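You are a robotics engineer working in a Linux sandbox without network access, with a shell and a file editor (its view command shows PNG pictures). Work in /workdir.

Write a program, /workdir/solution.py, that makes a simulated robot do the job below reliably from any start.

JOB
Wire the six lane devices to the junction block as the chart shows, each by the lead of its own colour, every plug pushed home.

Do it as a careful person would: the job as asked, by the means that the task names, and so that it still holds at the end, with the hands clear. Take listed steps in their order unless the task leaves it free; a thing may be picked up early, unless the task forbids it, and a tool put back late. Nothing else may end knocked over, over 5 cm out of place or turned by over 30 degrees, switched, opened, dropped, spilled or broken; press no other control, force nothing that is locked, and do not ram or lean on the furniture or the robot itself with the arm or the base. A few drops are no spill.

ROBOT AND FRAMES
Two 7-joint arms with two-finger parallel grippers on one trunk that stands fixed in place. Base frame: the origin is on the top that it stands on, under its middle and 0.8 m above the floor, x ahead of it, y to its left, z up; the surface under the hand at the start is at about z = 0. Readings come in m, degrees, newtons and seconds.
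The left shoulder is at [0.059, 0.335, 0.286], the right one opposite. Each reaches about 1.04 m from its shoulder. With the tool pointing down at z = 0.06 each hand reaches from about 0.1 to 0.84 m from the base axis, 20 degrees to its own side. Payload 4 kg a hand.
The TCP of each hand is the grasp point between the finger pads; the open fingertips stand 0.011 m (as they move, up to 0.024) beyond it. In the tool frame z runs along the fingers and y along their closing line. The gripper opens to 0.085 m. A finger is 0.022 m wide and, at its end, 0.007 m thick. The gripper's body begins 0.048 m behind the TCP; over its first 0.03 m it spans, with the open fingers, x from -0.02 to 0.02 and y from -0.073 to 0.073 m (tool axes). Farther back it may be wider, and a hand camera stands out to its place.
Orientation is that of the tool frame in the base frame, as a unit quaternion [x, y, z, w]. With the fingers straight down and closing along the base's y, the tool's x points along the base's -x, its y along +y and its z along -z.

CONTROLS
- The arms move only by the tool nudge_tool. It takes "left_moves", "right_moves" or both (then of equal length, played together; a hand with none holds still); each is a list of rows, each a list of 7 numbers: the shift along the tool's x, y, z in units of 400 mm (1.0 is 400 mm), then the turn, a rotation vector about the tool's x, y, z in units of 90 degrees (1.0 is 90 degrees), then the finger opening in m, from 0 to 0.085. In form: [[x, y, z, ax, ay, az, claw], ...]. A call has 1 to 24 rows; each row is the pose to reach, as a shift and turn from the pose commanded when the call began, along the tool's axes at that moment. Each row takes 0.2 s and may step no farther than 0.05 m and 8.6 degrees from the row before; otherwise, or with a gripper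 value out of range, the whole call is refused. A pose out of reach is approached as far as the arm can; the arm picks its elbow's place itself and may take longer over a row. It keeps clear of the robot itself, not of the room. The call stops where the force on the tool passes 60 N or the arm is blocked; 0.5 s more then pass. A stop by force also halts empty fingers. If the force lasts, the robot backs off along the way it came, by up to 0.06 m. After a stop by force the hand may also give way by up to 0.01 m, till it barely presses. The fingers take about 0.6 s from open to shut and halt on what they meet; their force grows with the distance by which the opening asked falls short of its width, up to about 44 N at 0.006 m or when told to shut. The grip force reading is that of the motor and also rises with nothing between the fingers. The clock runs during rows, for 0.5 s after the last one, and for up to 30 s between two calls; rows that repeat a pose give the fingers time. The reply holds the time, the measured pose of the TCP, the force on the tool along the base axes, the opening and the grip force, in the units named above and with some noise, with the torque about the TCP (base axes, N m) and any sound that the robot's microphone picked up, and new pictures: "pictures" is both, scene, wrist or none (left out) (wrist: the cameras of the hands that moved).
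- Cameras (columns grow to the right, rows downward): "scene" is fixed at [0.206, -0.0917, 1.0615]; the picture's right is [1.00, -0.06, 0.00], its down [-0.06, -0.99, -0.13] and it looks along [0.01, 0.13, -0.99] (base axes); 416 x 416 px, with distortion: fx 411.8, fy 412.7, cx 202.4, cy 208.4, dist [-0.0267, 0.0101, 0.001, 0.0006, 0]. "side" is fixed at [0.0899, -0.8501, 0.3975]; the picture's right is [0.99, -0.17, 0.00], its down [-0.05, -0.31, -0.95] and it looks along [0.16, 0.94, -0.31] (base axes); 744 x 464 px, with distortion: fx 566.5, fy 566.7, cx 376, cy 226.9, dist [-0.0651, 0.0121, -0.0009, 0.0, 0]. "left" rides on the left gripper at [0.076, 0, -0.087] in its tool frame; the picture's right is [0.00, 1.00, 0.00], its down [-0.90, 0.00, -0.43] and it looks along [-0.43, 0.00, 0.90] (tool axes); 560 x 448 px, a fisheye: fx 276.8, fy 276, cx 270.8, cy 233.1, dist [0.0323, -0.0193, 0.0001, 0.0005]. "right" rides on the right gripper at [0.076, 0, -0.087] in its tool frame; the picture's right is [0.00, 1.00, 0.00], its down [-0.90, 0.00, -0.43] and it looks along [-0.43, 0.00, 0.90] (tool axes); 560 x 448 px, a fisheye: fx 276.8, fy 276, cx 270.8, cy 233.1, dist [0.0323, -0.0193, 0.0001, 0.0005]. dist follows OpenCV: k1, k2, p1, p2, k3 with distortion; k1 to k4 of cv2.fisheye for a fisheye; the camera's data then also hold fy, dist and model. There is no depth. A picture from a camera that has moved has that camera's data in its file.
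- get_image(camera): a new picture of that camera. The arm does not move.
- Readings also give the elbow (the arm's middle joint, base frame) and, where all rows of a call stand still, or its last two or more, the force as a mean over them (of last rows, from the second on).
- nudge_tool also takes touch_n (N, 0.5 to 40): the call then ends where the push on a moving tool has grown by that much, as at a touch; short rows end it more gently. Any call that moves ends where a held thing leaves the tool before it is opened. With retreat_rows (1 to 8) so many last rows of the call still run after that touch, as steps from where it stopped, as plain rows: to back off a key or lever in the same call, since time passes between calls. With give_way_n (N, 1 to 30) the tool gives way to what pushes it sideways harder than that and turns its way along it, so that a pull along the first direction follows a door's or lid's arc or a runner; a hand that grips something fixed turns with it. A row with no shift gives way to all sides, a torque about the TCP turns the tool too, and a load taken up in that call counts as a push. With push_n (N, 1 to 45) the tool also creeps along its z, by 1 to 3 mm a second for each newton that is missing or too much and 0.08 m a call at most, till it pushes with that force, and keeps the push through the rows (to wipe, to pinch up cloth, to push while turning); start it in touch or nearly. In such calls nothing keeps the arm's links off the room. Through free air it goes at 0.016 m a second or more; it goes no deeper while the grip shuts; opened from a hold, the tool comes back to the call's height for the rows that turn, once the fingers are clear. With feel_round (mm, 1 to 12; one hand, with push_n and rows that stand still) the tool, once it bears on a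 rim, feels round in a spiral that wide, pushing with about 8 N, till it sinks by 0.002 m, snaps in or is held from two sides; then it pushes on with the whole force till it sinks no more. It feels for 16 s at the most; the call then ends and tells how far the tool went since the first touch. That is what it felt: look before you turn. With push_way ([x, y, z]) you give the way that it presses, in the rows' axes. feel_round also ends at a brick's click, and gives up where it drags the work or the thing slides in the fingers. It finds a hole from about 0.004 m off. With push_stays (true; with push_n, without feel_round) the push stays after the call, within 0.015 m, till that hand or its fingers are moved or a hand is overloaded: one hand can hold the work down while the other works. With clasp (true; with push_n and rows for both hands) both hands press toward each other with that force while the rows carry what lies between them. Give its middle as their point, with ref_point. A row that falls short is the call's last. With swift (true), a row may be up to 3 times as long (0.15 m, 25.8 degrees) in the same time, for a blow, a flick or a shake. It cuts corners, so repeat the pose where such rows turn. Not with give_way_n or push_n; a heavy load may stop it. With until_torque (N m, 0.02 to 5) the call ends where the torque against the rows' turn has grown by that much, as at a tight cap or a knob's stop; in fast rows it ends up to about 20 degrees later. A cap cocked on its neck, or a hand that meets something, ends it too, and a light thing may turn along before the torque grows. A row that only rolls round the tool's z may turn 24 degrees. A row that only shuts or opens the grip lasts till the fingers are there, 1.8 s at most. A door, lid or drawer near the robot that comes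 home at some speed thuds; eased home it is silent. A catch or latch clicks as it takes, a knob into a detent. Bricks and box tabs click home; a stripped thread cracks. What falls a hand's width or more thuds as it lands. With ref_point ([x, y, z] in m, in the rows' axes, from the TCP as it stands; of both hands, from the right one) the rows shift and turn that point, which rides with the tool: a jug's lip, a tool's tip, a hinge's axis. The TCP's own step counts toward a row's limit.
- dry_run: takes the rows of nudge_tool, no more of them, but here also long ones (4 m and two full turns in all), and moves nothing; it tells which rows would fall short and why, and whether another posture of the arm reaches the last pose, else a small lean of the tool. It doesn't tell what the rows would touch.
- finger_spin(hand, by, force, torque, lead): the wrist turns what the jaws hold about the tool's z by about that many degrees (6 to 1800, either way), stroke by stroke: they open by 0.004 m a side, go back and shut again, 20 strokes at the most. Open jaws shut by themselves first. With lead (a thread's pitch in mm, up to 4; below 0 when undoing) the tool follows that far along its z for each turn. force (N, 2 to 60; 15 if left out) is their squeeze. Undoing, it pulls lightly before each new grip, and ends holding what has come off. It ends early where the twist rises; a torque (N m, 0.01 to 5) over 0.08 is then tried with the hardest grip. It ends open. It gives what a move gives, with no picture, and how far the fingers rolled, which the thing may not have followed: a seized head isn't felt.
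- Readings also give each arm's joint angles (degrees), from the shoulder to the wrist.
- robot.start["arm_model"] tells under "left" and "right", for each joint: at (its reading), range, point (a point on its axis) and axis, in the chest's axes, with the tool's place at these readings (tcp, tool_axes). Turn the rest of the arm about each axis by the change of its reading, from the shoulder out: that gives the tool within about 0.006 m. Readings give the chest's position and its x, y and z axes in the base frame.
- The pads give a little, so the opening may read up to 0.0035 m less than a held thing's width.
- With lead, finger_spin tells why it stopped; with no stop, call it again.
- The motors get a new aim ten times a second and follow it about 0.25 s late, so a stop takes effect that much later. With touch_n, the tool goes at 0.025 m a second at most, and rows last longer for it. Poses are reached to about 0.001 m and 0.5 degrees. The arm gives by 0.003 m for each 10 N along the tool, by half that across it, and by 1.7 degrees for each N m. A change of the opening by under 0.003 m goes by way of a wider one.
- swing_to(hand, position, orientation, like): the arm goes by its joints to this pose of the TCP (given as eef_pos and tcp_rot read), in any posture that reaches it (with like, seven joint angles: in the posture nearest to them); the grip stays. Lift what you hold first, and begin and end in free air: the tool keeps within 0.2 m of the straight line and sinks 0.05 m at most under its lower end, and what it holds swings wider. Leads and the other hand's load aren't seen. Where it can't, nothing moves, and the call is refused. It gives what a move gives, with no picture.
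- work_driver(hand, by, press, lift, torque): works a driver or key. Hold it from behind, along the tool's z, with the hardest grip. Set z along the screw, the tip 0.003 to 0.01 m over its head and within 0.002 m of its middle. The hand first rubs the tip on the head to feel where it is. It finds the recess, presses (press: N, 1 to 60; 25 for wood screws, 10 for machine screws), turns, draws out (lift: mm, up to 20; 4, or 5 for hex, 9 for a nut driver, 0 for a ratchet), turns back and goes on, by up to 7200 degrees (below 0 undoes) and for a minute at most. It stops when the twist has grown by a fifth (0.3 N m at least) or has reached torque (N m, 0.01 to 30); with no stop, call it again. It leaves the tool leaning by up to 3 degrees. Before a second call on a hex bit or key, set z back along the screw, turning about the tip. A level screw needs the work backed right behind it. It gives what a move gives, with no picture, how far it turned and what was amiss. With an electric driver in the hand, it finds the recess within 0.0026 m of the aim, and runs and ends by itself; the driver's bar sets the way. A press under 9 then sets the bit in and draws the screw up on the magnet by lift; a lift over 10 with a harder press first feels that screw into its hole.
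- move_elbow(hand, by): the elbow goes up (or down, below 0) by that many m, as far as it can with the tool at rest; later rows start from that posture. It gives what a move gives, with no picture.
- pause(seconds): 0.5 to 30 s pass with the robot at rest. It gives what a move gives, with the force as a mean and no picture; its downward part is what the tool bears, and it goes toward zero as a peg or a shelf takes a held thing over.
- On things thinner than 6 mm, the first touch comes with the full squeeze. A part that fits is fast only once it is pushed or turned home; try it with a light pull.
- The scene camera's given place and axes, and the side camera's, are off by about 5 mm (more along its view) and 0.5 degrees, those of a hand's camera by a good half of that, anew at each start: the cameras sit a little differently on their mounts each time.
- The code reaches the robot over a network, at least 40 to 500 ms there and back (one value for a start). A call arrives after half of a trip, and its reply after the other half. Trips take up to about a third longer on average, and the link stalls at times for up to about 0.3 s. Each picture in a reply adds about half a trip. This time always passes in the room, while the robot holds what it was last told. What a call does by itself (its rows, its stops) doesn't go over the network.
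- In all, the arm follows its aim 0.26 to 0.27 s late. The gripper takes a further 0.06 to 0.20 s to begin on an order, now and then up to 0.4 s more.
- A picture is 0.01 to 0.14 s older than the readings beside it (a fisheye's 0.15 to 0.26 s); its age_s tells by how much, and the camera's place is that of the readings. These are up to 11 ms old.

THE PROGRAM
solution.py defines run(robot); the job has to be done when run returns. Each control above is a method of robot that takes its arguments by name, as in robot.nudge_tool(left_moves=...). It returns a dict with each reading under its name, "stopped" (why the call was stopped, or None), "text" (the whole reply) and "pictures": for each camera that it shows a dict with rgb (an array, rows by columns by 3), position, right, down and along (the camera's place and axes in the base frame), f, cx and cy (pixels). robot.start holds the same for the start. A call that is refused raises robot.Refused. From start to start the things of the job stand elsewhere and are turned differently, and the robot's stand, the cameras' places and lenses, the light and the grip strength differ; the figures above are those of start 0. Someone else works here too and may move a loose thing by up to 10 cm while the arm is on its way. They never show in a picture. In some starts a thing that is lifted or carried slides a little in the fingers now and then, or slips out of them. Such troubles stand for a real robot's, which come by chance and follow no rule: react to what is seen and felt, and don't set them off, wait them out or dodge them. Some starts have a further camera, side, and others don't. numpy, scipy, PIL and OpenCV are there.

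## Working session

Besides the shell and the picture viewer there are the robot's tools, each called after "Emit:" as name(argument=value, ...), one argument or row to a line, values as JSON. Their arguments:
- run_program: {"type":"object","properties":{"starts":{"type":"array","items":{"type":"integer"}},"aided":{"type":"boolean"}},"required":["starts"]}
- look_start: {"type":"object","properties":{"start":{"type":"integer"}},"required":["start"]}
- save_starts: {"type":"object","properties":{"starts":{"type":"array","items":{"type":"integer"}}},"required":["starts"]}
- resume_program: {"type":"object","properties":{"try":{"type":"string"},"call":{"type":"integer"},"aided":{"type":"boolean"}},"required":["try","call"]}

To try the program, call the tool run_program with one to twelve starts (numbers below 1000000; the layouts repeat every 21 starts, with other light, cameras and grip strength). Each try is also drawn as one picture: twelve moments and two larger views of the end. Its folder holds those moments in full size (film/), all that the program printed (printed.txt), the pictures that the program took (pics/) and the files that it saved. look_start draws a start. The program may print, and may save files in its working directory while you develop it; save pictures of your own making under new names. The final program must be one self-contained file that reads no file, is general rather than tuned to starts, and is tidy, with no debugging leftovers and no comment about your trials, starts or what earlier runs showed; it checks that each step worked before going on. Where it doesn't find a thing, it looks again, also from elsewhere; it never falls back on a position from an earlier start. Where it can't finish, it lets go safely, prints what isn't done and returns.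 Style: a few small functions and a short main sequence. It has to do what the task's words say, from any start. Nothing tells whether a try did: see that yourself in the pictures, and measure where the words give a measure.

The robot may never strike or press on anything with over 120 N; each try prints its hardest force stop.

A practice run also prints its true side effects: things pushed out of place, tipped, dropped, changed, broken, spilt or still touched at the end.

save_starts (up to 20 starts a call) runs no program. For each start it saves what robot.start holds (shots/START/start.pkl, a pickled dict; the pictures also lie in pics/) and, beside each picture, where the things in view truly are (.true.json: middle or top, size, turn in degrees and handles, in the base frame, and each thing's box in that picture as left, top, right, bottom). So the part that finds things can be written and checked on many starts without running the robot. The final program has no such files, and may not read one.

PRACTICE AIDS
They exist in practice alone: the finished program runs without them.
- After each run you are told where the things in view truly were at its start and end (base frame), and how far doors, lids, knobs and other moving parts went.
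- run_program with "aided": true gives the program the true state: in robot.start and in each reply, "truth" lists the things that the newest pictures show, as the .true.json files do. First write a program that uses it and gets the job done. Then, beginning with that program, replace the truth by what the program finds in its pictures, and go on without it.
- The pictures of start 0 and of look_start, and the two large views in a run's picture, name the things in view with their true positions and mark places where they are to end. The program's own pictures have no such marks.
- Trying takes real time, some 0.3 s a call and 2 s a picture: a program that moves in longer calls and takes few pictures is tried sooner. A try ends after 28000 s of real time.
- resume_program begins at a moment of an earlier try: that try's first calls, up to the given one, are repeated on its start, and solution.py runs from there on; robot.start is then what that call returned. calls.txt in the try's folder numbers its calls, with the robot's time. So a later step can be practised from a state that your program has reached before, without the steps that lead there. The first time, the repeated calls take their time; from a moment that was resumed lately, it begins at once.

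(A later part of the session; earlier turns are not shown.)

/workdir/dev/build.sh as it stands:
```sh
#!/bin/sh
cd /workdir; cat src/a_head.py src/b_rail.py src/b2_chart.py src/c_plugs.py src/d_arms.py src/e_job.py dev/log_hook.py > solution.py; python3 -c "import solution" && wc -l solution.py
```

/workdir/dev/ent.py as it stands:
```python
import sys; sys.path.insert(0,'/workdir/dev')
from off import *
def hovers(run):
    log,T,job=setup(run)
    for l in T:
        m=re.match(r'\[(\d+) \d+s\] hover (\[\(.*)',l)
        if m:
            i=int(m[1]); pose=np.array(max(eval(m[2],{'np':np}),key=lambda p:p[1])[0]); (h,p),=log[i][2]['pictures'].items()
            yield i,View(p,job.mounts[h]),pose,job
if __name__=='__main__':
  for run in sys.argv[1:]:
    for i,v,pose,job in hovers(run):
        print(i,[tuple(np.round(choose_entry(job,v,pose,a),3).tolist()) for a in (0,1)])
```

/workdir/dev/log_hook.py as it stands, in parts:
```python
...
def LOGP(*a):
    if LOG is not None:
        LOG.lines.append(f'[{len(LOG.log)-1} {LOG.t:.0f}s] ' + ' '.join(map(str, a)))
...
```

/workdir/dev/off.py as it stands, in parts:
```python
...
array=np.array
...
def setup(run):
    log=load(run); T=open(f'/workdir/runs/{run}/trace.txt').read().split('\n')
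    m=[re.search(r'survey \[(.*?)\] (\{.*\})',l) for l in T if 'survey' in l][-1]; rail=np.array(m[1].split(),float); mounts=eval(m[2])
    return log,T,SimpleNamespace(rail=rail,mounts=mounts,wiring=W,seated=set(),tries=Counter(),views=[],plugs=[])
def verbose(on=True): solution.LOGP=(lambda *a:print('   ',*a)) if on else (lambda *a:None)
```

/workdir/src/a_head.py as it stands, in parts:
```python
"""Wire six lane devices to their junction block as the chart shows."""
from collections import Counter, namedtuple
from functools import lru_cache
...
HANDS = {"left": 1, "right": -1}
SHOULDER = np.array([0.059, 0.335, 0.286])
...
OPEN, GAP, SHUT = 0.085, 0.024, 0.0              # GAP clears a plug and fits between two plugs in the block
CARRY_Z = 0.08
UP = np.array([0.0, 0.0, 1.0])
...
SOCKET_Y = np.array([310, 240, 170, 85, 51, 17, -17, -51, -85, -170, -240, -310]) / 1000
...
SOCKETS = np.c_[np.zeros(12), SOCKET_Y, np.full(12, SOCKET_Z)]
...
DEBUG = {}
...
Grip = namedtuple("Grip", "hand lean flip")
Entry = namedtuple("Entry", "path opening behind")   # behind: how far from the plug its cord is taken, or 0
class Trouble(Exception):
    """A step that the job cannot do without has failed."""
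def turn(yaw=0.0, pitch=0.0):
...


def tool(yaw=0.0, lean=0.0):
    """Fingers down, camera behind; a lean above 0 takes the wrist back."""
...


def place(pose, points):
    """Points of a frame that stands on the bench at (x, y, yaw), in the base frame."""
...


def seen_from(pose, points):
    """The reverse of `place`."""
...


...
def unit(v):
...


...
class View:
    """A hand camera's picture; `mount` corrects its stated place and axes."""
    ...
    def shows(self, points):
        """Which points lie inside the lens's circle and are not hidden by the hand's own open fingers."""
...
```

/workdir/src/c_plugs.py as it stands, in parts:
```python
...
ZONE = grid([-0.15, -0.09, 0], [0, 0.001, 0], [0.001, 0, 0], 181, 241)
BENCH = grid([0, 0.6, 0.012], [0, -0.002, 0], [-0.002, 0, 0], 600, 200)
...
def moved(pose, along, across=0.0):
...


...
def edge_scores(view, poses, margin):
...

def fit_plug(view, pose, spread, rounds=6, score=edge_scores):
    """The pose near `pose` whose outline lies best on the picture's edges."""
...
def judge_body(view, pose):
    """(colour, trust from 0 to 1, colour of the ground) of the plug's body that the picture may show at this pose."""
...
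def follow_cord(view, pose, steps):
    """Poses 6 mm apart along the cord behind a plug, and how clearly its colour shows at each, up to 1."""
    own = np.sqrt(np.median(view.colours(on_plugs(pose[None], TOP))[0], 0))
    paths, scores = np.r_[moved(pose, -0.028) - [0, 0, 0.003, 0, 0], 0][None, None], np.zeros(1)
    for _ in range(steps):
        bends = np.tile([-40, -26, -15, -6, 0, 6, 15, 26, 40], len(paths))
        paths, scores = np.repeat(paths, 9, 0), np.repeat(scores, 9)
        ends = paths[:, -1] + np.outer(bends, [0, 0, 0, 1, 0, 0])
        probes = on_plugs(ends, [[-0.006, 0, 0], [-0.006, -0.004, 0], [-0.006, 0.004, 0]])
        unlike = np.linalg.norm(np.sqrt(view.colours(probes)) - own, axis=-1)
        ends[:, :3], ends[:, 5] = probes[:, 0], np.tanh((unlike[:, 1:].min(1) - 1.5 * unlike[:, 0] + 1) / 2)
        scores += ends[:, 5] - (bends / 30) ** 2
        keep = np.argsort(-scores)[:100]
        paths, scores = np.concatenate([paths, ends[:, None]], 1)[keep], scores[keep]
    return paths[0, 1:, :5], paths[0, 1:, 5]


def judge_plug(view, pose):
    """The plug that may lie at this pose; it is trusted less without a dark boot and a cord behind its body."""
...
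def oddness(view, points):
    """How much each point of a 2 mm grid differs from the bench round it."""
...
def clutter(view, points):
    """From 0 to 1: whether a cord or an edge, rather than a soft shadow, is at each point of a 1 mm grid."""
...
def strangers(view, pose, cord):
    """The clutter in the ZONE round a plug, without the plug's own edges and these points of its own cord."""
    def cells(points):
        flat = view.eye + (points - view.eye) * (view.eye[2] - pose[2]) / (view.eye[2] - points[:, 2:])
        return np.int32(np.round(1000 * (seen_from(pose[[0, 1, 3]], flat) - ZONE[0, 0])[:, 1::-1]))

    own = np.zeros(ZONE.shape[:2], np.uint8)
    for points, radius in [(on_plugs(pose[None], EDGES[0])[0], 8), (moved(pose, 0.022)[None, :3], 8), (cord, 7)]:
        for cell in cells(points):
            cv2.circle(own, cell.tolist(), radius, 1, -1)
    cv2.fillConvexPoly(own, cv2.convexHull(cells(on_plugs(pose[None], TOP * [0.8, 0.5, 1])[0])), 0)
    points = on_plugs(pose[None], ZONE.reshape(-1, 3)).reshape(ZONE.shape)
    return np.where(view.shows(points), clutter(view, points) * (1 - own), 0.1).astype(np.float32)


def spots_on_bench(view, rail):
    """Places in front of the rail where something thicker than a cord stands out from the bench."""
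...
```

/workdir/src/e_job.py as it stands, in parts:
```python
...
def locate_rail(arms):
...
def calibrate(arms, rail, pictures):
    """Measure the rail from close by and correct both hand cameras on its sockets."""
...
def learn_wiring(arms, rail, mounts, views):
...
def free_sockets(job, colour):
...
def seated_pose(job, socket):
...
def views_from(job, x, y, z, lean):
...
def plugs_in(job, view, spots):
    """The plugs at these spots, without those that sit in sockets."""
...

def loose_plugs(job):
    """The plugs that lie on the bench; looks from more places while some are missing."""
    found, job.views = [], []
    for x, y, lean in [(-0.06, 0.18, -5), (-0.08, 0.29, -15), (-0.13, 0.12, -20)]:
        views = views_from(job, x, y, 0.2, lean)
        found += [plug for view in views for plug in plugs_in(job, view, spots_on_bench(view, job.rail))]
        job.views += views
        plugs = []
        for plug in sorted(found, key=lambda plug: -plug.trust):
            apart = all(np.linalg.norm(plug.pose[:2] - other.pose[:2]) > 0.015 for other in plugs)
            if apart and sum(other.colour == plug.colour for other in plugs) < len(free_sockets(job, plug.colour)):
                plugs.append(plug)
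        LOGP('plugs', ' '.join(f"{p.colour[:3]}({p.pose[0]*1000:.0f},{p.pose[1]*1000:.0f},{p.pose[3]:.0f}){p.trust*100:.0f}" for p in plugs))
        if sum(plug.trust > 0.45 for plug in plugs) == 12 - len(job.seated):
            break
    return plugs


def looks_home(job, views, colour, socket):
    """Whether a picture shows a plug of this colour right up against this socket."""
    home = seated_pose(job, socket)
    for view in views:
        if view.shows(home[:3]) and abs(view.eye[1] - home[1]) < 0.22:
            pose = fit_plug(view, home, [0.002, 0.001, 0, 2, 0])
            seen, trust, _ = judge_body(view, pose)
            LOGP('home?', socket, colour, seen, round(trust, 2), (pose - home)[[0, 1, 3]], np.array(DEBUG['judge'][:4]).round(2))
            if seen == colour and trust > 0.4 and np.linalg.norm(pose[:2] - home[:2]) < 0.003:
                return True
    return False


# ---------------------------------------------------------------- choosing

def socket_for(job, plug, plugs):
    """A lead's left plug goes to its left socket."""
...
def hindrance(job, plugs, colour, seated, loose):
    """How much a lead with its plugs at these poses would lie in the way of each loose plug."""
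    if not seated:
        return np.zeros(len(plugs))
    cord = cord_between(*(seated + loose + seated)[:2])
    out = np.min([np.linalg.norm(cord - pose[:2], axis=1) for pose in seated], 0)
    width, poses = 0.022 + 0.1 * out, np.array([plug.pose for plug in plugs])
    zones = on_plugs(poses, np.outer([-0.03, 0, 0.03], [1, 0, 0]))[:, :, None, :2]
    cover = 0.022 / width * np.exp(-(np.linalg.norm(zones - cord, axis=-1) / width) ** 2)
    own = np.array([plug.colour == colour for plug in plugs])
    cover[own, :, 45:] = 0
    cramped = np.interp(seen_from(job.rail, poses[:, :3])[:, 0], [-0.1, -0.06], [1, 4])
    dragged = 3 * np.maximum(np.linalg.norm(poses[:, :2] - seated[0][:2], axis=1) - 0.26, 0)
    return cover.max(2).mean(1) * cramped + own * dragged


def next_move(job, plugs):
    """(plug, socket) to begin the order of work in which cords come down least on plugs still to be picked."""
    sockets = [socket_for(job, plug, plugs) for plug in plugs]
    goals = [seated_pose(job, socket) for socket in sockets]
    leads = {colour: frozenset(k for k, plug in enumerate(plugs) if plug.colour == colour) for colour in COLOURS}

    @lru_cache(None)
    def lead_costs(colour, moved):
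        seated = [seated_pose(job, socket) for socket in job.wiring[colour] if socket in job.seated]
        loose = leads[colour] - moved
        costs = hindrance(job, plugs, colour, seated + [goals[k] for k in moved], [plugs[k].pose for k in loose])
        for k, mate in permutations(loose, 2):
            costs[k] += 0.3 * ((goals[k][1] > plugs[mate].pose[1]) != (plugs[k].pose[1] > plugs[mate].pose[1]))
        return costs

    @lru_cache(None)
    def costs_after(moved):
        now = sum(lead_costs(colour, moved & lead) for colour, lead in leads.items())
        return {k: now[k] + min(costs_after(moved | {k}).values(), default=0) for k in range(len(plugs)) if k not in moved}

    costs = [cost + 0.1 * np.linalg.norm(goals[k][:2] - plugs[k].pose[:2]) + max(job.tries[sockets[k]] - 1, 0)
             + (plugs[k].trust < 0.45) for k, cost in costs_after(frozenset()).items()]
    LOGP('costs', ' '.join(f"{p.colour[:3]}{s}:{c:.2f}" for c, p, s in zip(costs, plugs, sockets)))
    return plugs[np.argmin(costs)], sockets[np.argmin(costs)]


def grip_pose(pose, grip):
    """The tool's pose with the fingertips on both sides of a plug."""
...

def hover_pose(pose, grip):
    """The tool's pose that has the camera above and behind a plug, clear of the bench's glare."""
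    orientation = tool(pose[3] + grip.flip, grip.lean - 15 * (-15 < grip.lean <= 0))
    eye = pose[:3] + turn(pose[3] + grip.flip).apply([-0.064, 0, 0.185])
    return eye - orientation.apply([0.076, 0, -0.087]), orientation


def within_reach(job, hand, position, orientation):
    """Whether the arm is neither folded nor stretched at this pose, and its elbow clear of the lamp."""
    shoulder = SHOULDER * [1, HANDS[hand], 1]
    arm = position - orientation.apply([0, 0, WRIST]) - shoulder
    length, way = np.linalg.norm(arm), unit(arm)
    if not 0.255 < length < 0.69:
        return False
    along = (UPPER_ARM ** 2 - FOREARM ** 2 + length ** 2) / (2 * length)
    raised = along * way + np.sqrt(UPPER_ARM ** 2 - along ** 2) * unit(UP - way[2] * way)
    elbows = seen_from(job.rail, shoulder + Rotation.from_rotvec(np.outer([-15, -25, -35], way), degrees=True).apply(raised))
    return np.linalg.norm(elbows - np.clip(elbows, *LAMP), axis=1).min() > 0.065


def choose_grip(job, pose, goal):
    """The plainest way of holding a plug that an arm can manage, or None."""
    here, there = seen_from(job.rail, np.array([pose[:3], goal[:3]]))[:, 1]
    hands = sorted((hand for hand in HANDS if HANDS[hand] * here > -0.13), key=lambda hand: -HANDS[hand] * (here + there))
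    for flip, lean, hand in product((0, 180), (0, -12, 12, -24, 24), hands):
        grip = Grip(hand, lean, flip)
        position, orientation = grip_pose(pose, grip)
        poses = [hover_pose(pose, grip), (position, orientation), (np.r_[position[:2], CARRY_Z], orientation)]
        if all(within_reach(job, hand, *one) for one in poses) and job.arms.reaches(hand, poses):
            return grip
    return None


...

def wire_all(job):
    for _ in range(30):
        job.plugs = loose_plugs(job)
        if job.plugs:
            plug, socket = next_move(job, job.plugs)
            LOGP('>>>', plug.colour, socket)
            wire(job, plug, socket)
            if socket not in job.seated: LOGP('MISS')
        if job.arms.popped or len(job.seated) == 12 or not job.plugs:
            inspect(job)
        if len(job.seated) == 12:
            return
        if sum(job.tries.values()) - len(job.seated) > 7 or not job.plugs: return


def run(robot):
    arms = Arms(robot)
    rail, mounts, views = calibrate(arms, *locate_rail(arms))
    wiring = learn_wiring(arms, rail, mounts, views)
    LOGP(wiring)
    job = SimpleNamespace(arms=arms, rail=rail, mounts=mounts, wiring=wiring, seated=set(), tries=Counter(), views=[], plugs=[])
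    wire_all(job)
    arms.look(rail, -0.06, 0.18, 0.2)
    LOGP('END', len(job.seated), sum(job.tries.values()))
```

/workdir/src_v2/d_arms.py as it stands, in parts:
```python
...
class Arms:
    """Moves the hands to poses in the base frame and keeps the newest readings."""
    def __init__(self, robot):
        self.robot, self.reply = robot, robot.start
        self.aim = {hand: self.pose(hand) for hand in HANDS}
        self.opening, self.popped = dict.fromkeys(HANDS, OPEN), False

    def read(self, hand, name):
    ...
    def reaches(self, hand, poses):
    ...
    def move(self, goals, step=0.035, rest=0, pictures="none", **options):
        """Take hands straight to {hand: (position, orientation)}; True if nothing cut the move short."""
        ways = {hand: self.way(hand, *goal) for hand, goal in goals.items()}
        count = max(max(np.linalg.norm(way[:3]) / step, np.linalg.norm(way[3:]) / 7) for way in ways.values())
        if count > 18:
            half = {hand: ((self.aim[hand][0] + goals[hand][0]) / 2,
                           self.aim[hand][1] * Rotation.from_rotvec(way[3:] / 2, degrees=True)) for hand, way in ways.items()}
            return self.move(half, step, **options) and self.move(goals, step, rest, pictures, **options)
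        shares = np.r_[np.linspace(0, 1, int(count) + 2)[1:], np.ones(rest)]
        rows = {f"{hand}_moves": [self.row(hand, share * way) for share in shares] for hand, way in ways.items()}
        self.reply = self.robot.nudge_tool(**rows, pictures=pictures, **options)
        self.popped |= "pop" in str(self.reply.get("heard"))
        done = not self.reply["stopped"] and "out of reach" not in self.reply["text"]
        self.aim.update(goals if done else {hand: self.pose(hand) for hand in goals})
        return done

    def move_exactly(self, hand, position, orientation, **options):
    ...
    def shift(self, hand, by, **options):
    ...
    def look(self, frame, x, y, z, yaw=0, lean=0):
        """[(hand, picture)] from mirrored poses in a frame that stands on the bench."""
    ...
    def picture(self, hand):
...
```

View /tmp/m1.png

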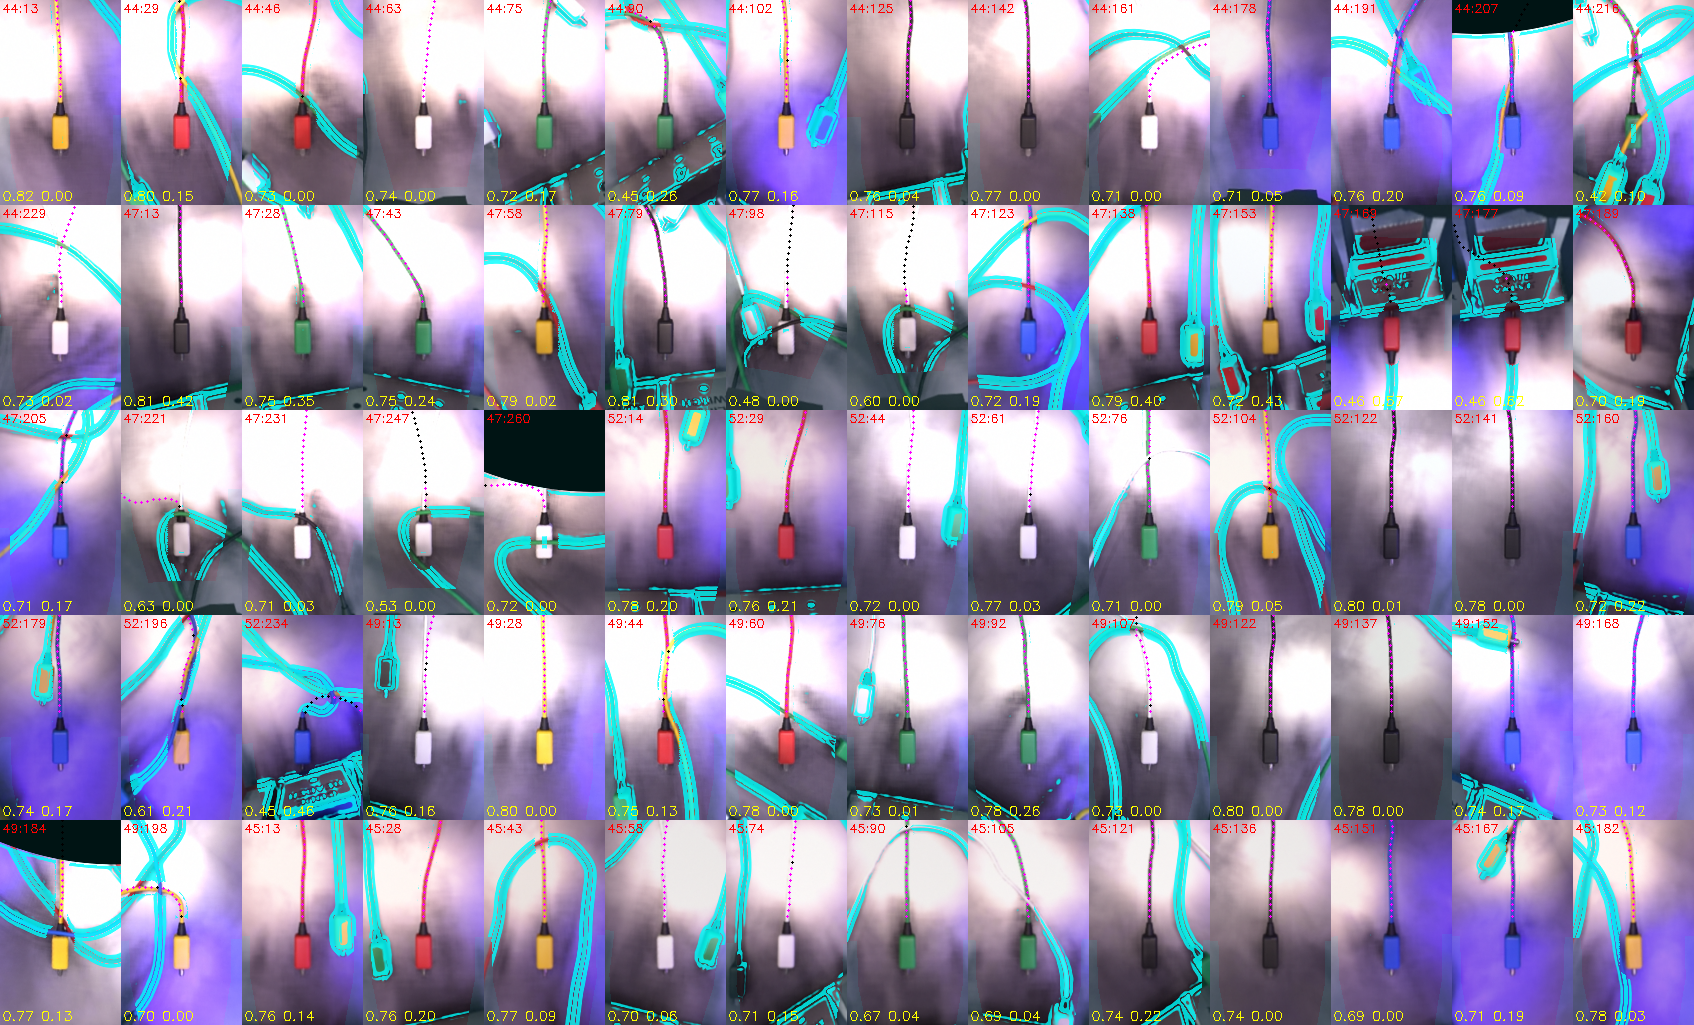

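```bash
cd /workdir && python3 - <<'E'
p='src/c_plugs.py'; s=open(p).read()
s=s.replace("""        ends[:, :3], ends[:, 5] = probes[:, 0], np.tanh((unlike[:, 1:].min(1) - 1.5 * unlike[:, 0] + 1) / 2)
        scores += ends[:, 5] - (bends / 30) ** 2
""","""        stands_out = unlike[:, 1:].min(1) - unlike[:, 0]
        ends[:, :3], ends[:, 5] = probes[:, 0], np.tanh((stands_out + 1 - unlike[:, 0] / 2) / 2)
        scores += np.tanh(stands_out / 2) - (bends / 25) ** 2 / (1 + abs(bends) / 40)
""")
s=s.replace("return np.where(view.shows(points), clutter(view, points) * (1 - own), 0.1).astype(np.float32)","return np.maximum(clutter(view, points), np.float32(0.02) * ~view.shows(points)) * (1 - own)")
open(p,'w').write(s)

p='src/d_arms.py'; s=open(p).read()
s=s.replace("self.opening, self.popped = dict.fromkeys(HANDS, OPEN), False","self.opening, self.heard = dict.fromkeys(HANDS, OPEN), set()")
s=s.replace("""        self.popped |= "pop" in str(self.reply.get("heard"))
""","""        self.heard |= {sound for sound in ("snap", "pop") if sound in str(self.reply.get("heard"))}
""")
open(p,'w').write(s)

p='src/e_job.py'; s=open(p).read()
a=s.index('def loose_plugs'); b=s.index('# ---------------------------------------------------------------- choosing')
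s=s[:a]+'''def loose_plugs(job):
    """The plugs that lie on the bench; looks from more places while some are missing."""
    found, job.views = [], []
    for x, y, lean in [(-0.06, 0.18, -5), (-0.08, 0.29, -15), (-0.13, 0.12, -20), (-0.05, 0.23, 8), (-0.17, 0.15, -25)]:
        views = views_from(job, x, y, 0.2, lean)
        found += [plug for view in views for plug in plugs_in(job, view, spots_on_bench(view, job.rail))]
        job.views += views
        plugs = []
        for plug in sorted(found, key=lambda plug: -plug.trust):
            apart = all(np.linalg.norm(plug.pose[:2] - other.pose[:2]) > 0.015 for other in plugs)
            if apart and sum(other.colour == plug.colour for other in plugs) < len(free_sockets(job, plug.colour)):
                plugs.append(plug)
        LOGP('plugs', ' '.join(f"{p.colour[:3]}({p.pose[0]*1000:.0f},{p.pose[1]*1000:.0f},{p.pose[3]:.0f}){p.trust*100:.0f}" for p in plugs))
        sure = sum(plug.trust > 0.45 for plug in plugs)
        if sure == 12 - len(job.seated) or (sure and len(job.views) == 6):
            break
    return plugs


def looks_home(job, views, colour, socket):
    """Whether a picture shows a plug right up against this socket."""
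    home = seated_pose(job, socket)
    for view in views:
        if view.shows(home[:3]) and abs(view.eye[1] - home[1]) < 0.22:
            pose = fit_plug(view, home, [0.002, 0.001, 0, 2, 0])
            seen, trust, _ = judge_body(view, pose)
            clear = edge_scores(view, pose[None], 0.001)[0] > 0.62 or (seen == colour and trust > 0.45)
            LOGP('home?', socket, colour, seen, round(trust, 2), (pose - home)[[0, 1, 3]], np.array(DEBUG['judge'][:5]).round(2))
            if clear and np.all(abs(pose - home)[:2] < [0.0016, 0.003]):
                return True
    return False


'''+s[b:]
s=s.replace("""    dragged = 3 * np.maximum(np.linalg.norm(poses[:, :2] - seated[0][:2], axis=1) - 0.26, 0)
    return cover.max(2).mean(1) * cramped + own * dragged""","""    close = np.interp(np.hypot(poses[:, 0] - SHOULDER[0], abs(poses[:, 1]) - SHOULDER[1]), [0.2, 0.26], [1, 0])
    dragged = 3 * np.maximum(np.linalg.norm(poses[:, :2] - seated[0][:2], axis=1) - 0.26, 0) + 0.3 * close
    return cover.max(2).mean(1) * (cramped + close) + own * dragged""")
s=s.replace("+ max(job.tries[sockets[k]] - 1, 0)\n             + (plugs[k].trust < 0.45) for","+ 0.5 * max(job.tries[sockets[k]] - 3, 0)\n             + (plugs[k].trust < 0.45) for")
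a=s.index('def hover_pose'); b=s.index('def within_reach')
s=s[:a]+'''def hover_pose(pose, grip, viewpoint):
    """The tool's pose that has the camera at `viewpoint` from a plug, which is then clear of the bench's glare."""
    orientation = tool(pose[3] + grip.flip, grip.lean - 15 * (-15 < grip.lean <= 0))
    eye = pose[:3] + turn(pose[3] + grip.flip).apply(viewpoint)
    return eye - orientation.apply([0.076, 0, -0.087]), orientation


'''+s[b:]
a=s.index('def choose_grip'); b=s.index('def wire_all')
s=s[:a]+'''def choose_grip(job, hands, path, viewpoint=None):
    """The plainest way of holding with which one of these hands reaches the poses of a path, or None."""
    for flip, lean, hand in product((0, 180), (0, -12, 12, -24, 24, -36, 36), hands):
        grip = Grip(hand, lean, flip)
        poses = [grip_pose(pose, grip) for pose in path]
        poses.append((np.r_[poses[-1][0][:2], CARRY_Z], poses[-1][1]))
        if viewpoint:
            poses.insert(0, hover_pose(path[-1], grip, viewpoint))
        if all(within_reach(job, hand, *pose) for pose in poses) and job.arms.reaches(hand, poses):
            return grip
    return None


def choose_entries(job, view, pose, misses):
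    """Ways for the fingers to come down on bare bench and get to the plug or its cord, best first; misses change the order."""
    cord, clear = follow_cord(view, pose, 18)
    busy = strangers(view, pose, cord[clear > 0.2, :3])
    footprints = {opening: sum(weight * cv2.boxFilter(busy, -1, box, normalize=False) for weight, box in [(1, size), (0.3, (47, 27))])
                  for opening, size in [(GAP, (37, 29)), (SHUT, (15, 31))]}
    entries = [Entry([moved(pose, along / 1000), pose], GAP, 0) for along in range(-56, 57, 4)]
    entries += [Entry([moved(pose, along, across), moved(pose, along), pose], SHUT, 0)
                for along in (0.043, 0.052, 0.061) for across in np.linspace(-0.028, 0.028, 9)]
    entries += [Entry([cord[k] - [0, 0, 0.004, 0, 0]], GAP, 0.034 + 0.006 * k) for k in range(1, 15) if clear[k - 1:k + 2].min() > 0.2]

    def cost(entry):
        start = entry.path[0]
        offset = seen_from(pose[[0, 1, 3]], start[:3])
        met = footprints[entry.opening][tuple(np.round(1000 * (offset - ZONE[0, 0])[:2]).astype(int))]
        slide = np.linalg.norm(offset[:2])
        rubs = seen_from(job.rail, start[:3])[0] > -0.014 - 0.065 * abs(np.sin(np.radians(start[3] - job.rail[2])))
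        effort = [35, 35, -50][misses % 3] + 200 * slide if entry.behind else 400 * slide + 20 * misses * (slide < 0.025)
        return met + effort + 1000 * rubs

    LOGP('straight', round(cost(entries[14])), 'best', [round(cost(e)) for e in sorted(entries, key=cost)[:1]], 'misses', misses)
    return sorted(entries, key=cost)


def bare_place(job, grip, near, behind):
    """The tool's pose that lays a plug, held `behind` its middle, on bare bench in easy reach close to `near`."""
    points = place(job.rail, BENCH)
    odd = np.min([np.where(view.shows(points), np.clip(oddness(view, points) - 0.8, 0, 1), 1) for view in job.views], 0)
    cost = cv2.blur(odd, (25, 35)) + 0.5 * np.linalg.norm((points - near)[..., :2], axis=-1) + (BENCH[..., 0] > -0.075)
    cost += sum(0.2 * (np.linalg.norm((points - plug.pose[:3])[..., :2], axis=-1) < 0.05) for plug in job.plugs)
    for spot in points[::4, ::4].reshape(-1, 3)[cost[::4, ::4].argsort(None)]:
        pose = np.r_[spot[:2], 0.009, job.rail[2] - HANDS[grip.hand] * grip.flip / 6, 0]
        for lean in (0, -12, -24) if behind else (grip.lean,):
            goal = grip_pose(moved(pose, -behind), grip._replace(lean=lean))
            if within_reach(job, grip.hand, *goal) and within_reach(job, grip.hand, *grip_pose(moved(pose, -0.02), Grip(grip.hand, 0, 0))):
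                return goal
    raise Trouble("there is no room to lay a plug down")


# ---------------------------------------------------------------- picking and plugging

def visit(job, hand, pose, **options):
    """Take one hand to a pose while the other waits at its own end of the rail."""
    goals = {other: (place(job.rail, [-0.05, side * 0.3, 0.17]), tool(job.rail[2], -10)) for other, side in HANDS.items()}
    return job.arms.move({**goals, hand: pose}, **options)


def hover(job, plug, socket):
    """Bring a hand over a plug and measure it anew: (pose, hand, view), or None if it is not there."""
    pose, here = plug.pose, seen_from(job.rail, plug.pose[:3])[1]
    hands = sorted((hand for hand in HANDS if HANDS[hand] * here > -0.16), key=lambda hand: -HANDS[hand] * (here + SOCKET_Y[socket]))
    viewpoints = deque([(-0.064, 0, 0.185), (-0.06, 0.055, 0.18), (-0.06, -0.055, 0.18), (-0.11, 0, 0.17)])
    viewpoints.rotate(-(job.tries[socket] // 3))
    for _ in range(4):
        grip = choose_grip(job, hands, [pose], viewpoints[0])
        LOGP('grip', grip)
        seen = []
        if grip and visit(job, grip.hand, hover_pose(pose, grip, viewpoints[0]), rest=3):
            view = View(job.arms.picture(grip.hand), job.mounts[grip.hand])
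            spots = [spot for spot in spots_on_bench(view, job.rail) if np.linalg.norm(spot[:2] - pose[:2]) < 0.04]
            seen = [judge_plug(view, fit_plug(view, pose, [0.002, 0.002, 0, 5, 0])), *plugs_in(job, view, [pose[:3], *spots])]
            seen = [other for other in seen if other.colour == plug.colour and other.trust > 0.3]
            LOGP('hover', [(p.pose.round(4).tolist(), round(float(p.trust), 2)) for p in seen])
        if not seen:
            viewpoints.rotate(-1)
            continue
        best = max(seen, key=lambda other: other.trust - 5 * np.linalg.norm(other.pose[:2] - pose[:2]))
        before, pose = pose, fit_plug(view, best.pose, [0.001, 0.001, 0, 2, 0])
        if np.linalg.norm(pose[:2] - before[:2]) < 0.012 and np.cos(np.radians(pose[3] - before[3])) > 0.97:
            return pose, grip.hand, view
    return None


def take_hold(job, grip, entry):
    """Come down at the entry, slide along its path, brushing cords aside, and shut the fingers; True if they hold."""
    arms, hand = job.arms, grip.hand
    (position, orientation), *slides = (grip_pose(pose, grip) for pose in entry.path)
    arms.opening[hand] = entry.opening
    if not arms.move_exactly(hand, position + 0.04 * UP, orientation):
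        return False
    arms.shift(hand, -0.04 * UP, touch_n=6)
    LOGP('down', arms.pose(hand)[0] - position, arms.read(hand, 'ft_force'))
    if arms.pose(hand)[0][2] > position[2] + 0.0025 + 0.003 * bool(entry.behind):
        return False
    for pose in slides:
        if np.linalg.norm(pose[0] - arms.aim[hand][0]) > 0.002:
            arms.move({hand: pose}, touch_n=5)
        if arms.opening[hand] == SHUT:
            arms.grip(hand, GAP)
    width = arms.grip(hand, SHUT)
    LOGP('pick', arms.pose(hand)[0] - grip_pose(entry.path[-1], grip)[0], width, arms.read(hand, 'ft_force'))
    return width > 0.0006


def holds(arms, hand):
    """Whether the fingers are shut on a plug's body."""
    return abs(arms.read(hand, "gripper_width") - 0.016) < 0.0025


def carry(arms, hand, position, orientation, height=CARRY_Z):
    """Lift what the hand holds over the other plugs and bring it above this pose of the tool."""
    return (arms.shift(hand, (height - arms.aim[hand][0][2]) * UP, step=0.02)
            and arms.move({hand: (np.r_[position[:2], height], orientation)}, step=0.03))


def push_home(job, hand):
    """Push the held plug inward till it bears; True if it then stands a light pull."""
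    arms, inward = job.arms, turn(job.rail[2]).apply([1.0, 0, 0])
    arms.shift(hand, 0.045 * inward, touch_n=22)
    LOGP('push', seen_from(job.rail, arms.pose(hand)[0]), arms.read(hand, "ft_force"), arms.reply.get('heard'))
    arms.move({hand: arms.pose(hand)}, rest=1)
    home, force = arms.pose(hand)[0], arms.read(hand, "ft_force")
    arms.shift(hand, -0.004 * inward, rest=2)
    fast = (arms.read(hand, "ft_force") - force) @ inward > 3 and (home - arms.pose(hand)[0]) @ inward < 0.0015
    LOGP('pull', fast, arms.pose(hand)[0] - home, force, arms.read(hand, "ft_force"), arms.reply.get('heard'))
    if fast:
        arms.shift(hand, 0.0055 * inward, rest=1)
    return fast


def plug_in(job, hand, socket):
    """Carry the plug just taken from the bench to its socket; True if it snaps in there and holds."""
    arms = job.arms
    before, orientation = place(job.rail, SOCKETS[socket] + [-0.046, 0, arms.pose(hand)[0][2] - 0.0075]), tool(job.rail[2])
    if not carry(arms, hand, before, orientation):
        return False
    for feel in (False, True):
        if not (arms.move_exactly(hand, before, orientation, step=0.012) and holds(arms, hand)):
            return False
        job.arms.robot.get_image(camera=hand)   # LOGP
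        arms.heard.discard("snap")
        if feel:
            arms.move({hand: arms.aim[hand]}, rest=4, push_n=18, push_way=[-1, 0, 0], feel_round=6)
            arms.aim[hand] = arms.pose(hand)
        if push_home(job, hand) and "snap" in arms.heard:
            return True
    arms.move({hand: (before, orientation)}, step=0.01)
    return False


def lay_down(job, grip, pose, socket, behind):
    """Put the plug that lay at `pose` where it is easier to take, drawing it out backwards if it is held by its cord."""
    arms, hand = job.arms, grip.hand
    position, orientation = bare_place(job, grip, (2 * pose[:3] + seated_pose(job, socket)[:3]) / 3, behind)
    LOGP('lay down', position, behind)
    if behind:
        arms.shift(hand, 0.04 * UP + 0.03 * unit(arms.aim[hand][0] - pose[:3]), touch_n=5)
    carry(arms, hand, position, orientation, CARRY_Z + behind / 2)
    if behind: job.arms.robot.get_image(camera=hand)   # LOGP
    arms.shift(hand, (position[2] - arms.aim[hand][0][2]) * UP, touch_n=4)


def let_go(arms, hand):
    arms.grip(hand, GAP)
    arms.shift(hand, max(0.1 - arms.aim[hand][0][2], 0) * UP - [0.004, 0, 0], step=0.02)


def wire(job, plug, socket):
    """Try to seat one plug; one that cannot be held square to its socket is only laid in a better place."""
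    arms, found = job.arms, hover(job, plug, socket)
    if found is None:
        return
    pose, hand, view = found
    entries = choose_entries(job, view, pose, job.misses[socket])[:8]
    entry, grip = next(((entry, grip) for entry in entries if (grip := choose_grip(job, [hand], entry.path))), (None, None))
    if grip is None:
        return
    LOGP('entry', seen_from(pose[[0, 1, 3]], entry.path[0][:3])[:2].round(3), entry.opening, 'behind', round(entry.behind, 3), grip)
    job.misses[socket] += 1
    if take_hold(job, grip, entry):
        square = holds(arms, hand) and not (entry.behind or grip.lean or grip.flip)
        behind = entry.behind or 0.025 * (not holds(arms, hand))
        if square and within_reach(job, hand, *grip_pose(seated_pose(job, socket), grip)) and plug_in(job, hand, socket):
            job.seated.add(socket)
        elif arms.read(hand, "gripper_width") > 0.0006:
            lay_down(job, grip, pose, socket, behind)
        job.misses[socket] = 0
    let_go(arms, hand)


def feels_home(job, socket):
    """Take hold of whatever sits in a socket, push it home and try it."""
    arms, hand = job.arms, "left" if SOCKET_Y[socket] > 0 else "right"
    position, orientation = grip_pose(moved(seated_pose(job, socket), -0.003), Grip(hand, 0, 0))
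    arms.opening[hand] = GAP
    visit(job, hand, (position + 0.06 * UP - [0.006, 0, 0], orientation))
    fast = (arms.move_exactly(hand, position + 0.025 * UP, orientation) and arms.shift(hand, -0.025 * UP, touch_n=5)
            and arms.grip(hand, SHUT) > 0.013 and push_home(job, hand))
    let_go(arms, hand)
    LOGP('FELT', socket, fast)
    return fast


def inspect(job):
    """Look at every socket, and feel those that do not look as they are thought to be."""
    job.arms.heard.discard("pop")
    views = views_from(job, -0.04, 0.17, 0.15, 0)
    for colour, sockets in job.wiring.items():
        for socket in sockets:
            if looks_home(job, views, colour, socket) != (socket in job.seated):
                (job.seated.add if feels_home(job, socket) else job.seated.discard)(socket)


'''+'''def wire_all(job):
    for _ in range(30):
        job.plugs = loose_plugs(job)
        if job.plugs:
            plug, socket = next_move(job, job.plugs)
            LOGP('>>>', plug.colour, socket)
            wire(job, plug, socket)
            job.tries[socket] += 1
            if socket not in job.seated: LOGP('MISS')
        if "pop" in job.arms.heard or len(job.seated) == 12 or not job.plugs:
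            inspect(job)
        if len(job.seated) == 12 and "pop" not in job.arms.heard:
            return
        if not job.plugs: return


def run(robot):
    arms = Arms(robot)
    rail, mounts, views = calibrate(arms, *locate_rail(arms))
    wiring = learn_wiring(arms, rail, mounts, views)
    LOGP(wiring)
    job = SimpleNamespace(arms=arms, rail=rail, mounts=mounts, wiring=wiring, seated=set(), tries=Counter(), misses=Counter(), views=[], plugs=[])
    wire_all(job)
    arms.look(rail, -0.06, 0.18, 0.2)
    LOGP('END', len(job.seated), sum(job.tries.values()))
'''
open(p,'w').write(s)
p='src/a_head.py'; s=open(p).read()
s=s.replace("from collections import Counter, namedtuple","from collections import Counter, deque, namedtuple")
open(p,'w').write(s)
E
sh dev/build.sh; sed -i 's/tries=Counter(),views/tries=Counter(),misses=Counter(),views/' dev/off.py; cat > /tmp/ce.py <<'E'
import sys; sys.path.insert(0,'/workdir/dev')
from off import *
from ent import hovers
for run in sys.argv[1:]:
    for i,v,pose,job in hovers(run):
        out=[]
        for m in range(3):
            e=choose_entries(job,v,pose,m)[0]; o=seen_from(pose[[0,1,3]],e.path[0][:3])[:2]*1000
            out.append(f"{'cord' if e.behind else 'gap' if e.opening else 'shut'}({o[0]:.0f},{o[1]:.0f})")
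        if out[0] not in('gap(0,0)','gap(-0,0)','gap(0,-0)','gap(-0,-0)'): print(run[-2:],i,*out)
E
python3 /tmp/ce.py 011_start44 011_start47 011_start52 011_start49 011_start45 010_start46 | column -c 200
```

```text
919 solution.pybash: column: command not found
Exception ignored on flushing sys.stdout:
BrokenPipeError: [Errno 32] Broken pipe
```

```bash
cd /workdir && ls && wc -l src/*.py && cat src/a_head.py src/b_rail.py
```

```text
dev
pics
runs
shots
solution.py
src
src_v0
src_v2
start0
  104 src/a_head.py
   59 src/b2_chart.py
   61 src/b_rail.py
  152 src/c_plugs.py
   82 src/d_arms.py
  430 src/e_job.py
  888 total
"""Wire six lane devices to their junction block as the chart shows."""
from collections import Counter, deque, namedtuple
from functools import lru_cache
from itertools import permutations, product
from types import SimpleNamespace

import cv2
import numpy as np
from scipy.ndimage import maximum_filter
from scipy.optimize import least_squares, linear_sum_assignment
from scipy.spatial.transform import Rotation

HANDS = {"left": 1, "right": -1}
SHOULDER = np.array([0.059, 0.335, 0.286])
UPPER_ARM, FOREARM, WRIST = 0.421, 0.314, 0.31   # the last from the wrist's middle to the TCP
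POSTURE = [-25, 25, -65, 125, 35, 50, 120]       # joint angles with room to move all over the bench
OPEN, GAP, SHUT = 0.085, 0.024, 0.0              # GAP clears a plug and fits between two plugs in the block
CARRY_Z = 0.08
UP = np.array([0.0, 0.0, 1.0])

# The rail's frame: x into the socket faces, y to the left, origin on the bench under the block's middle.
SOCKET_Y = np.array([310, 240, 170, 85, 51, 17, -17, -51, -85, -170, -240, -310]) / 1000
SOCKET_Z = 0.03
SOCKETS = np.c_[np.zeros(12), SOCKET_Y, np.full(12, SOCKET_Z)]
DEVICES = [0, 1, 2, 9, 10, 11]
PORTS = [3, 4, 5, 6, 7, 8]
CHART_ROW = np.array([0.108, 0, 0.274])          # the middle of the chart's first row
CHART_DOWN = -np.array([0.259, 0, 0.966])
LAMP = np.array([[-0.41, 0.52, 0.7], [-0.31, 1.5, 0.8]])   # corners of the gantry's lamp, near the left elbow
SWATCH_Y, PAPER_Y, DIGIT_Y = -0.01, -0.118, -0.156

HUES = {"red": -5, "yellow": 48, "green": 135, "blue": 215}
COLOURS = [*HUES, "white", "black"]
DEBUG = {}

Plug = namedtuple("Plug", "pose colour trust")
Grip = namedtuple("Grip", "hand lean flip")
Entry = namedtuple("Entry", "path opening behind")   # behind: how far from the plug its cord is taken, or 0


class Trouble(Exception):
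    """A step that the job cannot do without has failed."""


def turn(yaw=0.0, pitch=0.0):
    return Rotation.from_euler("ZY", np.stack(np.broadcast_arrays(yaw, pitch), -1), degrees=True)


def tool(yaw=0.0, lean=0.0):
    """Fingers down, camera behind; a lean above 0 takes the wrist back."""
    return turn(yaw, 180 - lean)


def place(pose, points):
    """Points of a frame that stands on the bench at (x, y, yaw), in the base frame."""
    return np.asarray(points, float) @ turn(pose[2]).as_matrix().T + [pose[0], pose[1], 0]


def seen_from(pose, points):
    """The reverse of `place`."""
    return (points - [pose[0], pose[1], 0]) @ turn(pose[2]).as_matrix()


def grid(corner, across, down, columns, rows):
    u, v = np.meshgrid(np.arange(columns), np.arange(rows))
    return np.asarray(corner) + u[..., None] * across + v[..., None] * down


def unit(v):
    return v / (np.linalg.norm(v, axis=-1, keepdims=True) + 1e-12)


# ---------------------------------------------------------------- cameras

class View:
    """A hand camera's picture; `mount` corrects its stated place and axes."""

    def __init__(self, picture, mount=np.zeros(6)):
        self.picture, self.rgb = picture, picture["rgb"].astype(np.float32)
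        stated = np.array([picture["right"], picture["down"], picture["along"]], float)
        self.eye = picture["position"] + mount[:3] @ stated
        self.axes = Rotation.from_rotvec(mount[3:]).as_matrix().T @ stated

    def pixels(self, points):
        p, k = self.picture, self.picture["dist"]
        seen = (points - self.eye) @ self.axes.T
        radius = np.hypot(seen[..., 0], seen[..., 1]) + 1e-12
        angle = np.arctan2(radius, seen[..., 2])
        scale = angle * np.polyval([k[3], k[2], k[1], k[0], 1], angle * angle) / radius
        return seen[..., :2] * scale[..., None] * [p["f"], p["fy"]] + [p["cx"], p["cy"]]

    def colours(self, points):
        """The picture's colours at a two-dimensional array of points."""
        return cv2.remap(self.rgb, self.pixels(points).astype(np.float32), None, cv2.INTER_LINEAR)

    def shows(self, points):
        """Which points lie inside the lens's circle and are not hidden by the hand's own open fingers."""
        p, (u, v) = self.picture, np.moveaxis(self.pixels(points), -1, 0)
        rows, columns = p["rgb"].shape[:2]
        across, down = (u - p["cx"]) / p["f"], (v - p["cy"]) / p["fy"]
        fingers = down > np.interp(abs(across), [0.17, 0.25, 0.27, 0.5, 0.62, 1.0], [0.55, 0.3, 0.1, 0.1, 0.28, 0.4])
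        return (np.hypot(across, down) < 1.04) & ~fingers & (u > 2) & (u < columns - 3) & (v > 2) & (v < rows - 3)


# ---------------------------------------------------------------- rail and chart

def dark_spots(grey, radius):
    """How much darker each place is than the darkest point of a ring round it, from 0 to 1."""
    smooth = cv2.GaussianBlur(grey, (0, 0), radius / 4)
    ring = np.zeros((2 * radius + 1,) * 2, np.uint8)
    cv2.circle(ring, (radius, radius), radius, 1)
    around = cv2.erode(smooth, ring)
    return np.clip((around - smooth) / (around + 10), 0, 1)


def find_rail(view):
    """The rail's pose at which most sockets fall on dark spots, and how many do."""
    best = (0, None)
    for yaw in (0, -3, 3, -6, 6):
        for x in np.arange(0.35, 0.58, 0.005):
            strip = place((x, 0, yaw), grid([0, 0.6, SOCKET_Z + 0.018], [0, -0.001, 0], [0, 0, -0.001], 1200, 37))
            spots = dark_spots(view.colours(strip).mean(2), 6)
            spots = np.minimum(cv2.dilate(spots, np.ones((3, 3))) / 0.15, 1)[8:-8]
            votes = sum(spots[:, k:k + 580] for k in np.round(310 - 1000 * SOCKET_Y).astype(int)).max(0)
            if votes.max() > best[0]:
                middle = place((x, 0, yaw), [0, 0.29 - votes.argmax() / 1000, 0])
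                best = (votes.max(), np.array([middle[0], middle[1], yaw]))
    return best


def find_hole(view, rail, socket, reach):
    """The pixel of a socket's hole within `reach` of where it is expected, or None."""
    step, n = 0.00025, int(reach / 0.00025) + 21
    patch = place(rail, grid(SOCKETS[socket] + [0, n * step, n * step], [0, -step, 0], [0, 0, -step], 2 * n + 1, 2 * n + 1))
    if unit(patch[n, n] - view.eye)[0] < 0.4:
        return None
    hole = cv2.GaussianBlur((np.hypot(*np.mgrid[-20:21, -20:21]) > 12).astype(np.float32), (0, 0), 3)
    match = cv2.matchTemplate(view.colours(patch).mean(2), hole, cv2.TM_CCOEFF_NORMED)
    row, column = np.unravel_index(match.argmax(), match.shape)
    if match.max() < 0.85 or {row, column} & {0, len(match) - 1}:
        return None
    return view.pixels(patch[row + 20, column + 20])


def adjust(pictures, rail, mounts, reach):
    """Fit the rail's pose and both camera mounts to the holes in [(hand, picture)]."""
    holes = [(hand, picture, socket, find_hole(View(picture, mounts[hand]), rail, socket, reach))
             for hand, picture in pictures for socket in range(12)]
    holes = [hole for hole in holes if hole[3] is not None]

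    def unpack(x):
        return x[:3], {"left": x[3:9], "right": x[9:]}

    def misfit(x):
        pose, mount = unpack(x)
        sockets = place(pose, SOCKETS)
        pixels = [View(picture, mount[hand]).pixels(sockets[k]) - seen for hand, picture, k, seen in holes]
        return np.concatenate(pixels + [x[3:] / np.tile([0.02] * 3 + [0.03] * 3, 2)])

    fit = least_squares(misfit, np.r_[rail, mounts["left"], mounts["right"]], loss="soft_l1", f_scale=0.3, x_scale="jac")
    close = np.hypot(*fit.fun[:-12].reshape(-1, 2).T) < 0.8
    support = min(sum(ok for ok, hole in zip(close, holes) if hole[0] == hand) for hand in HANDS)
    return *unpack(fit.x), support
```

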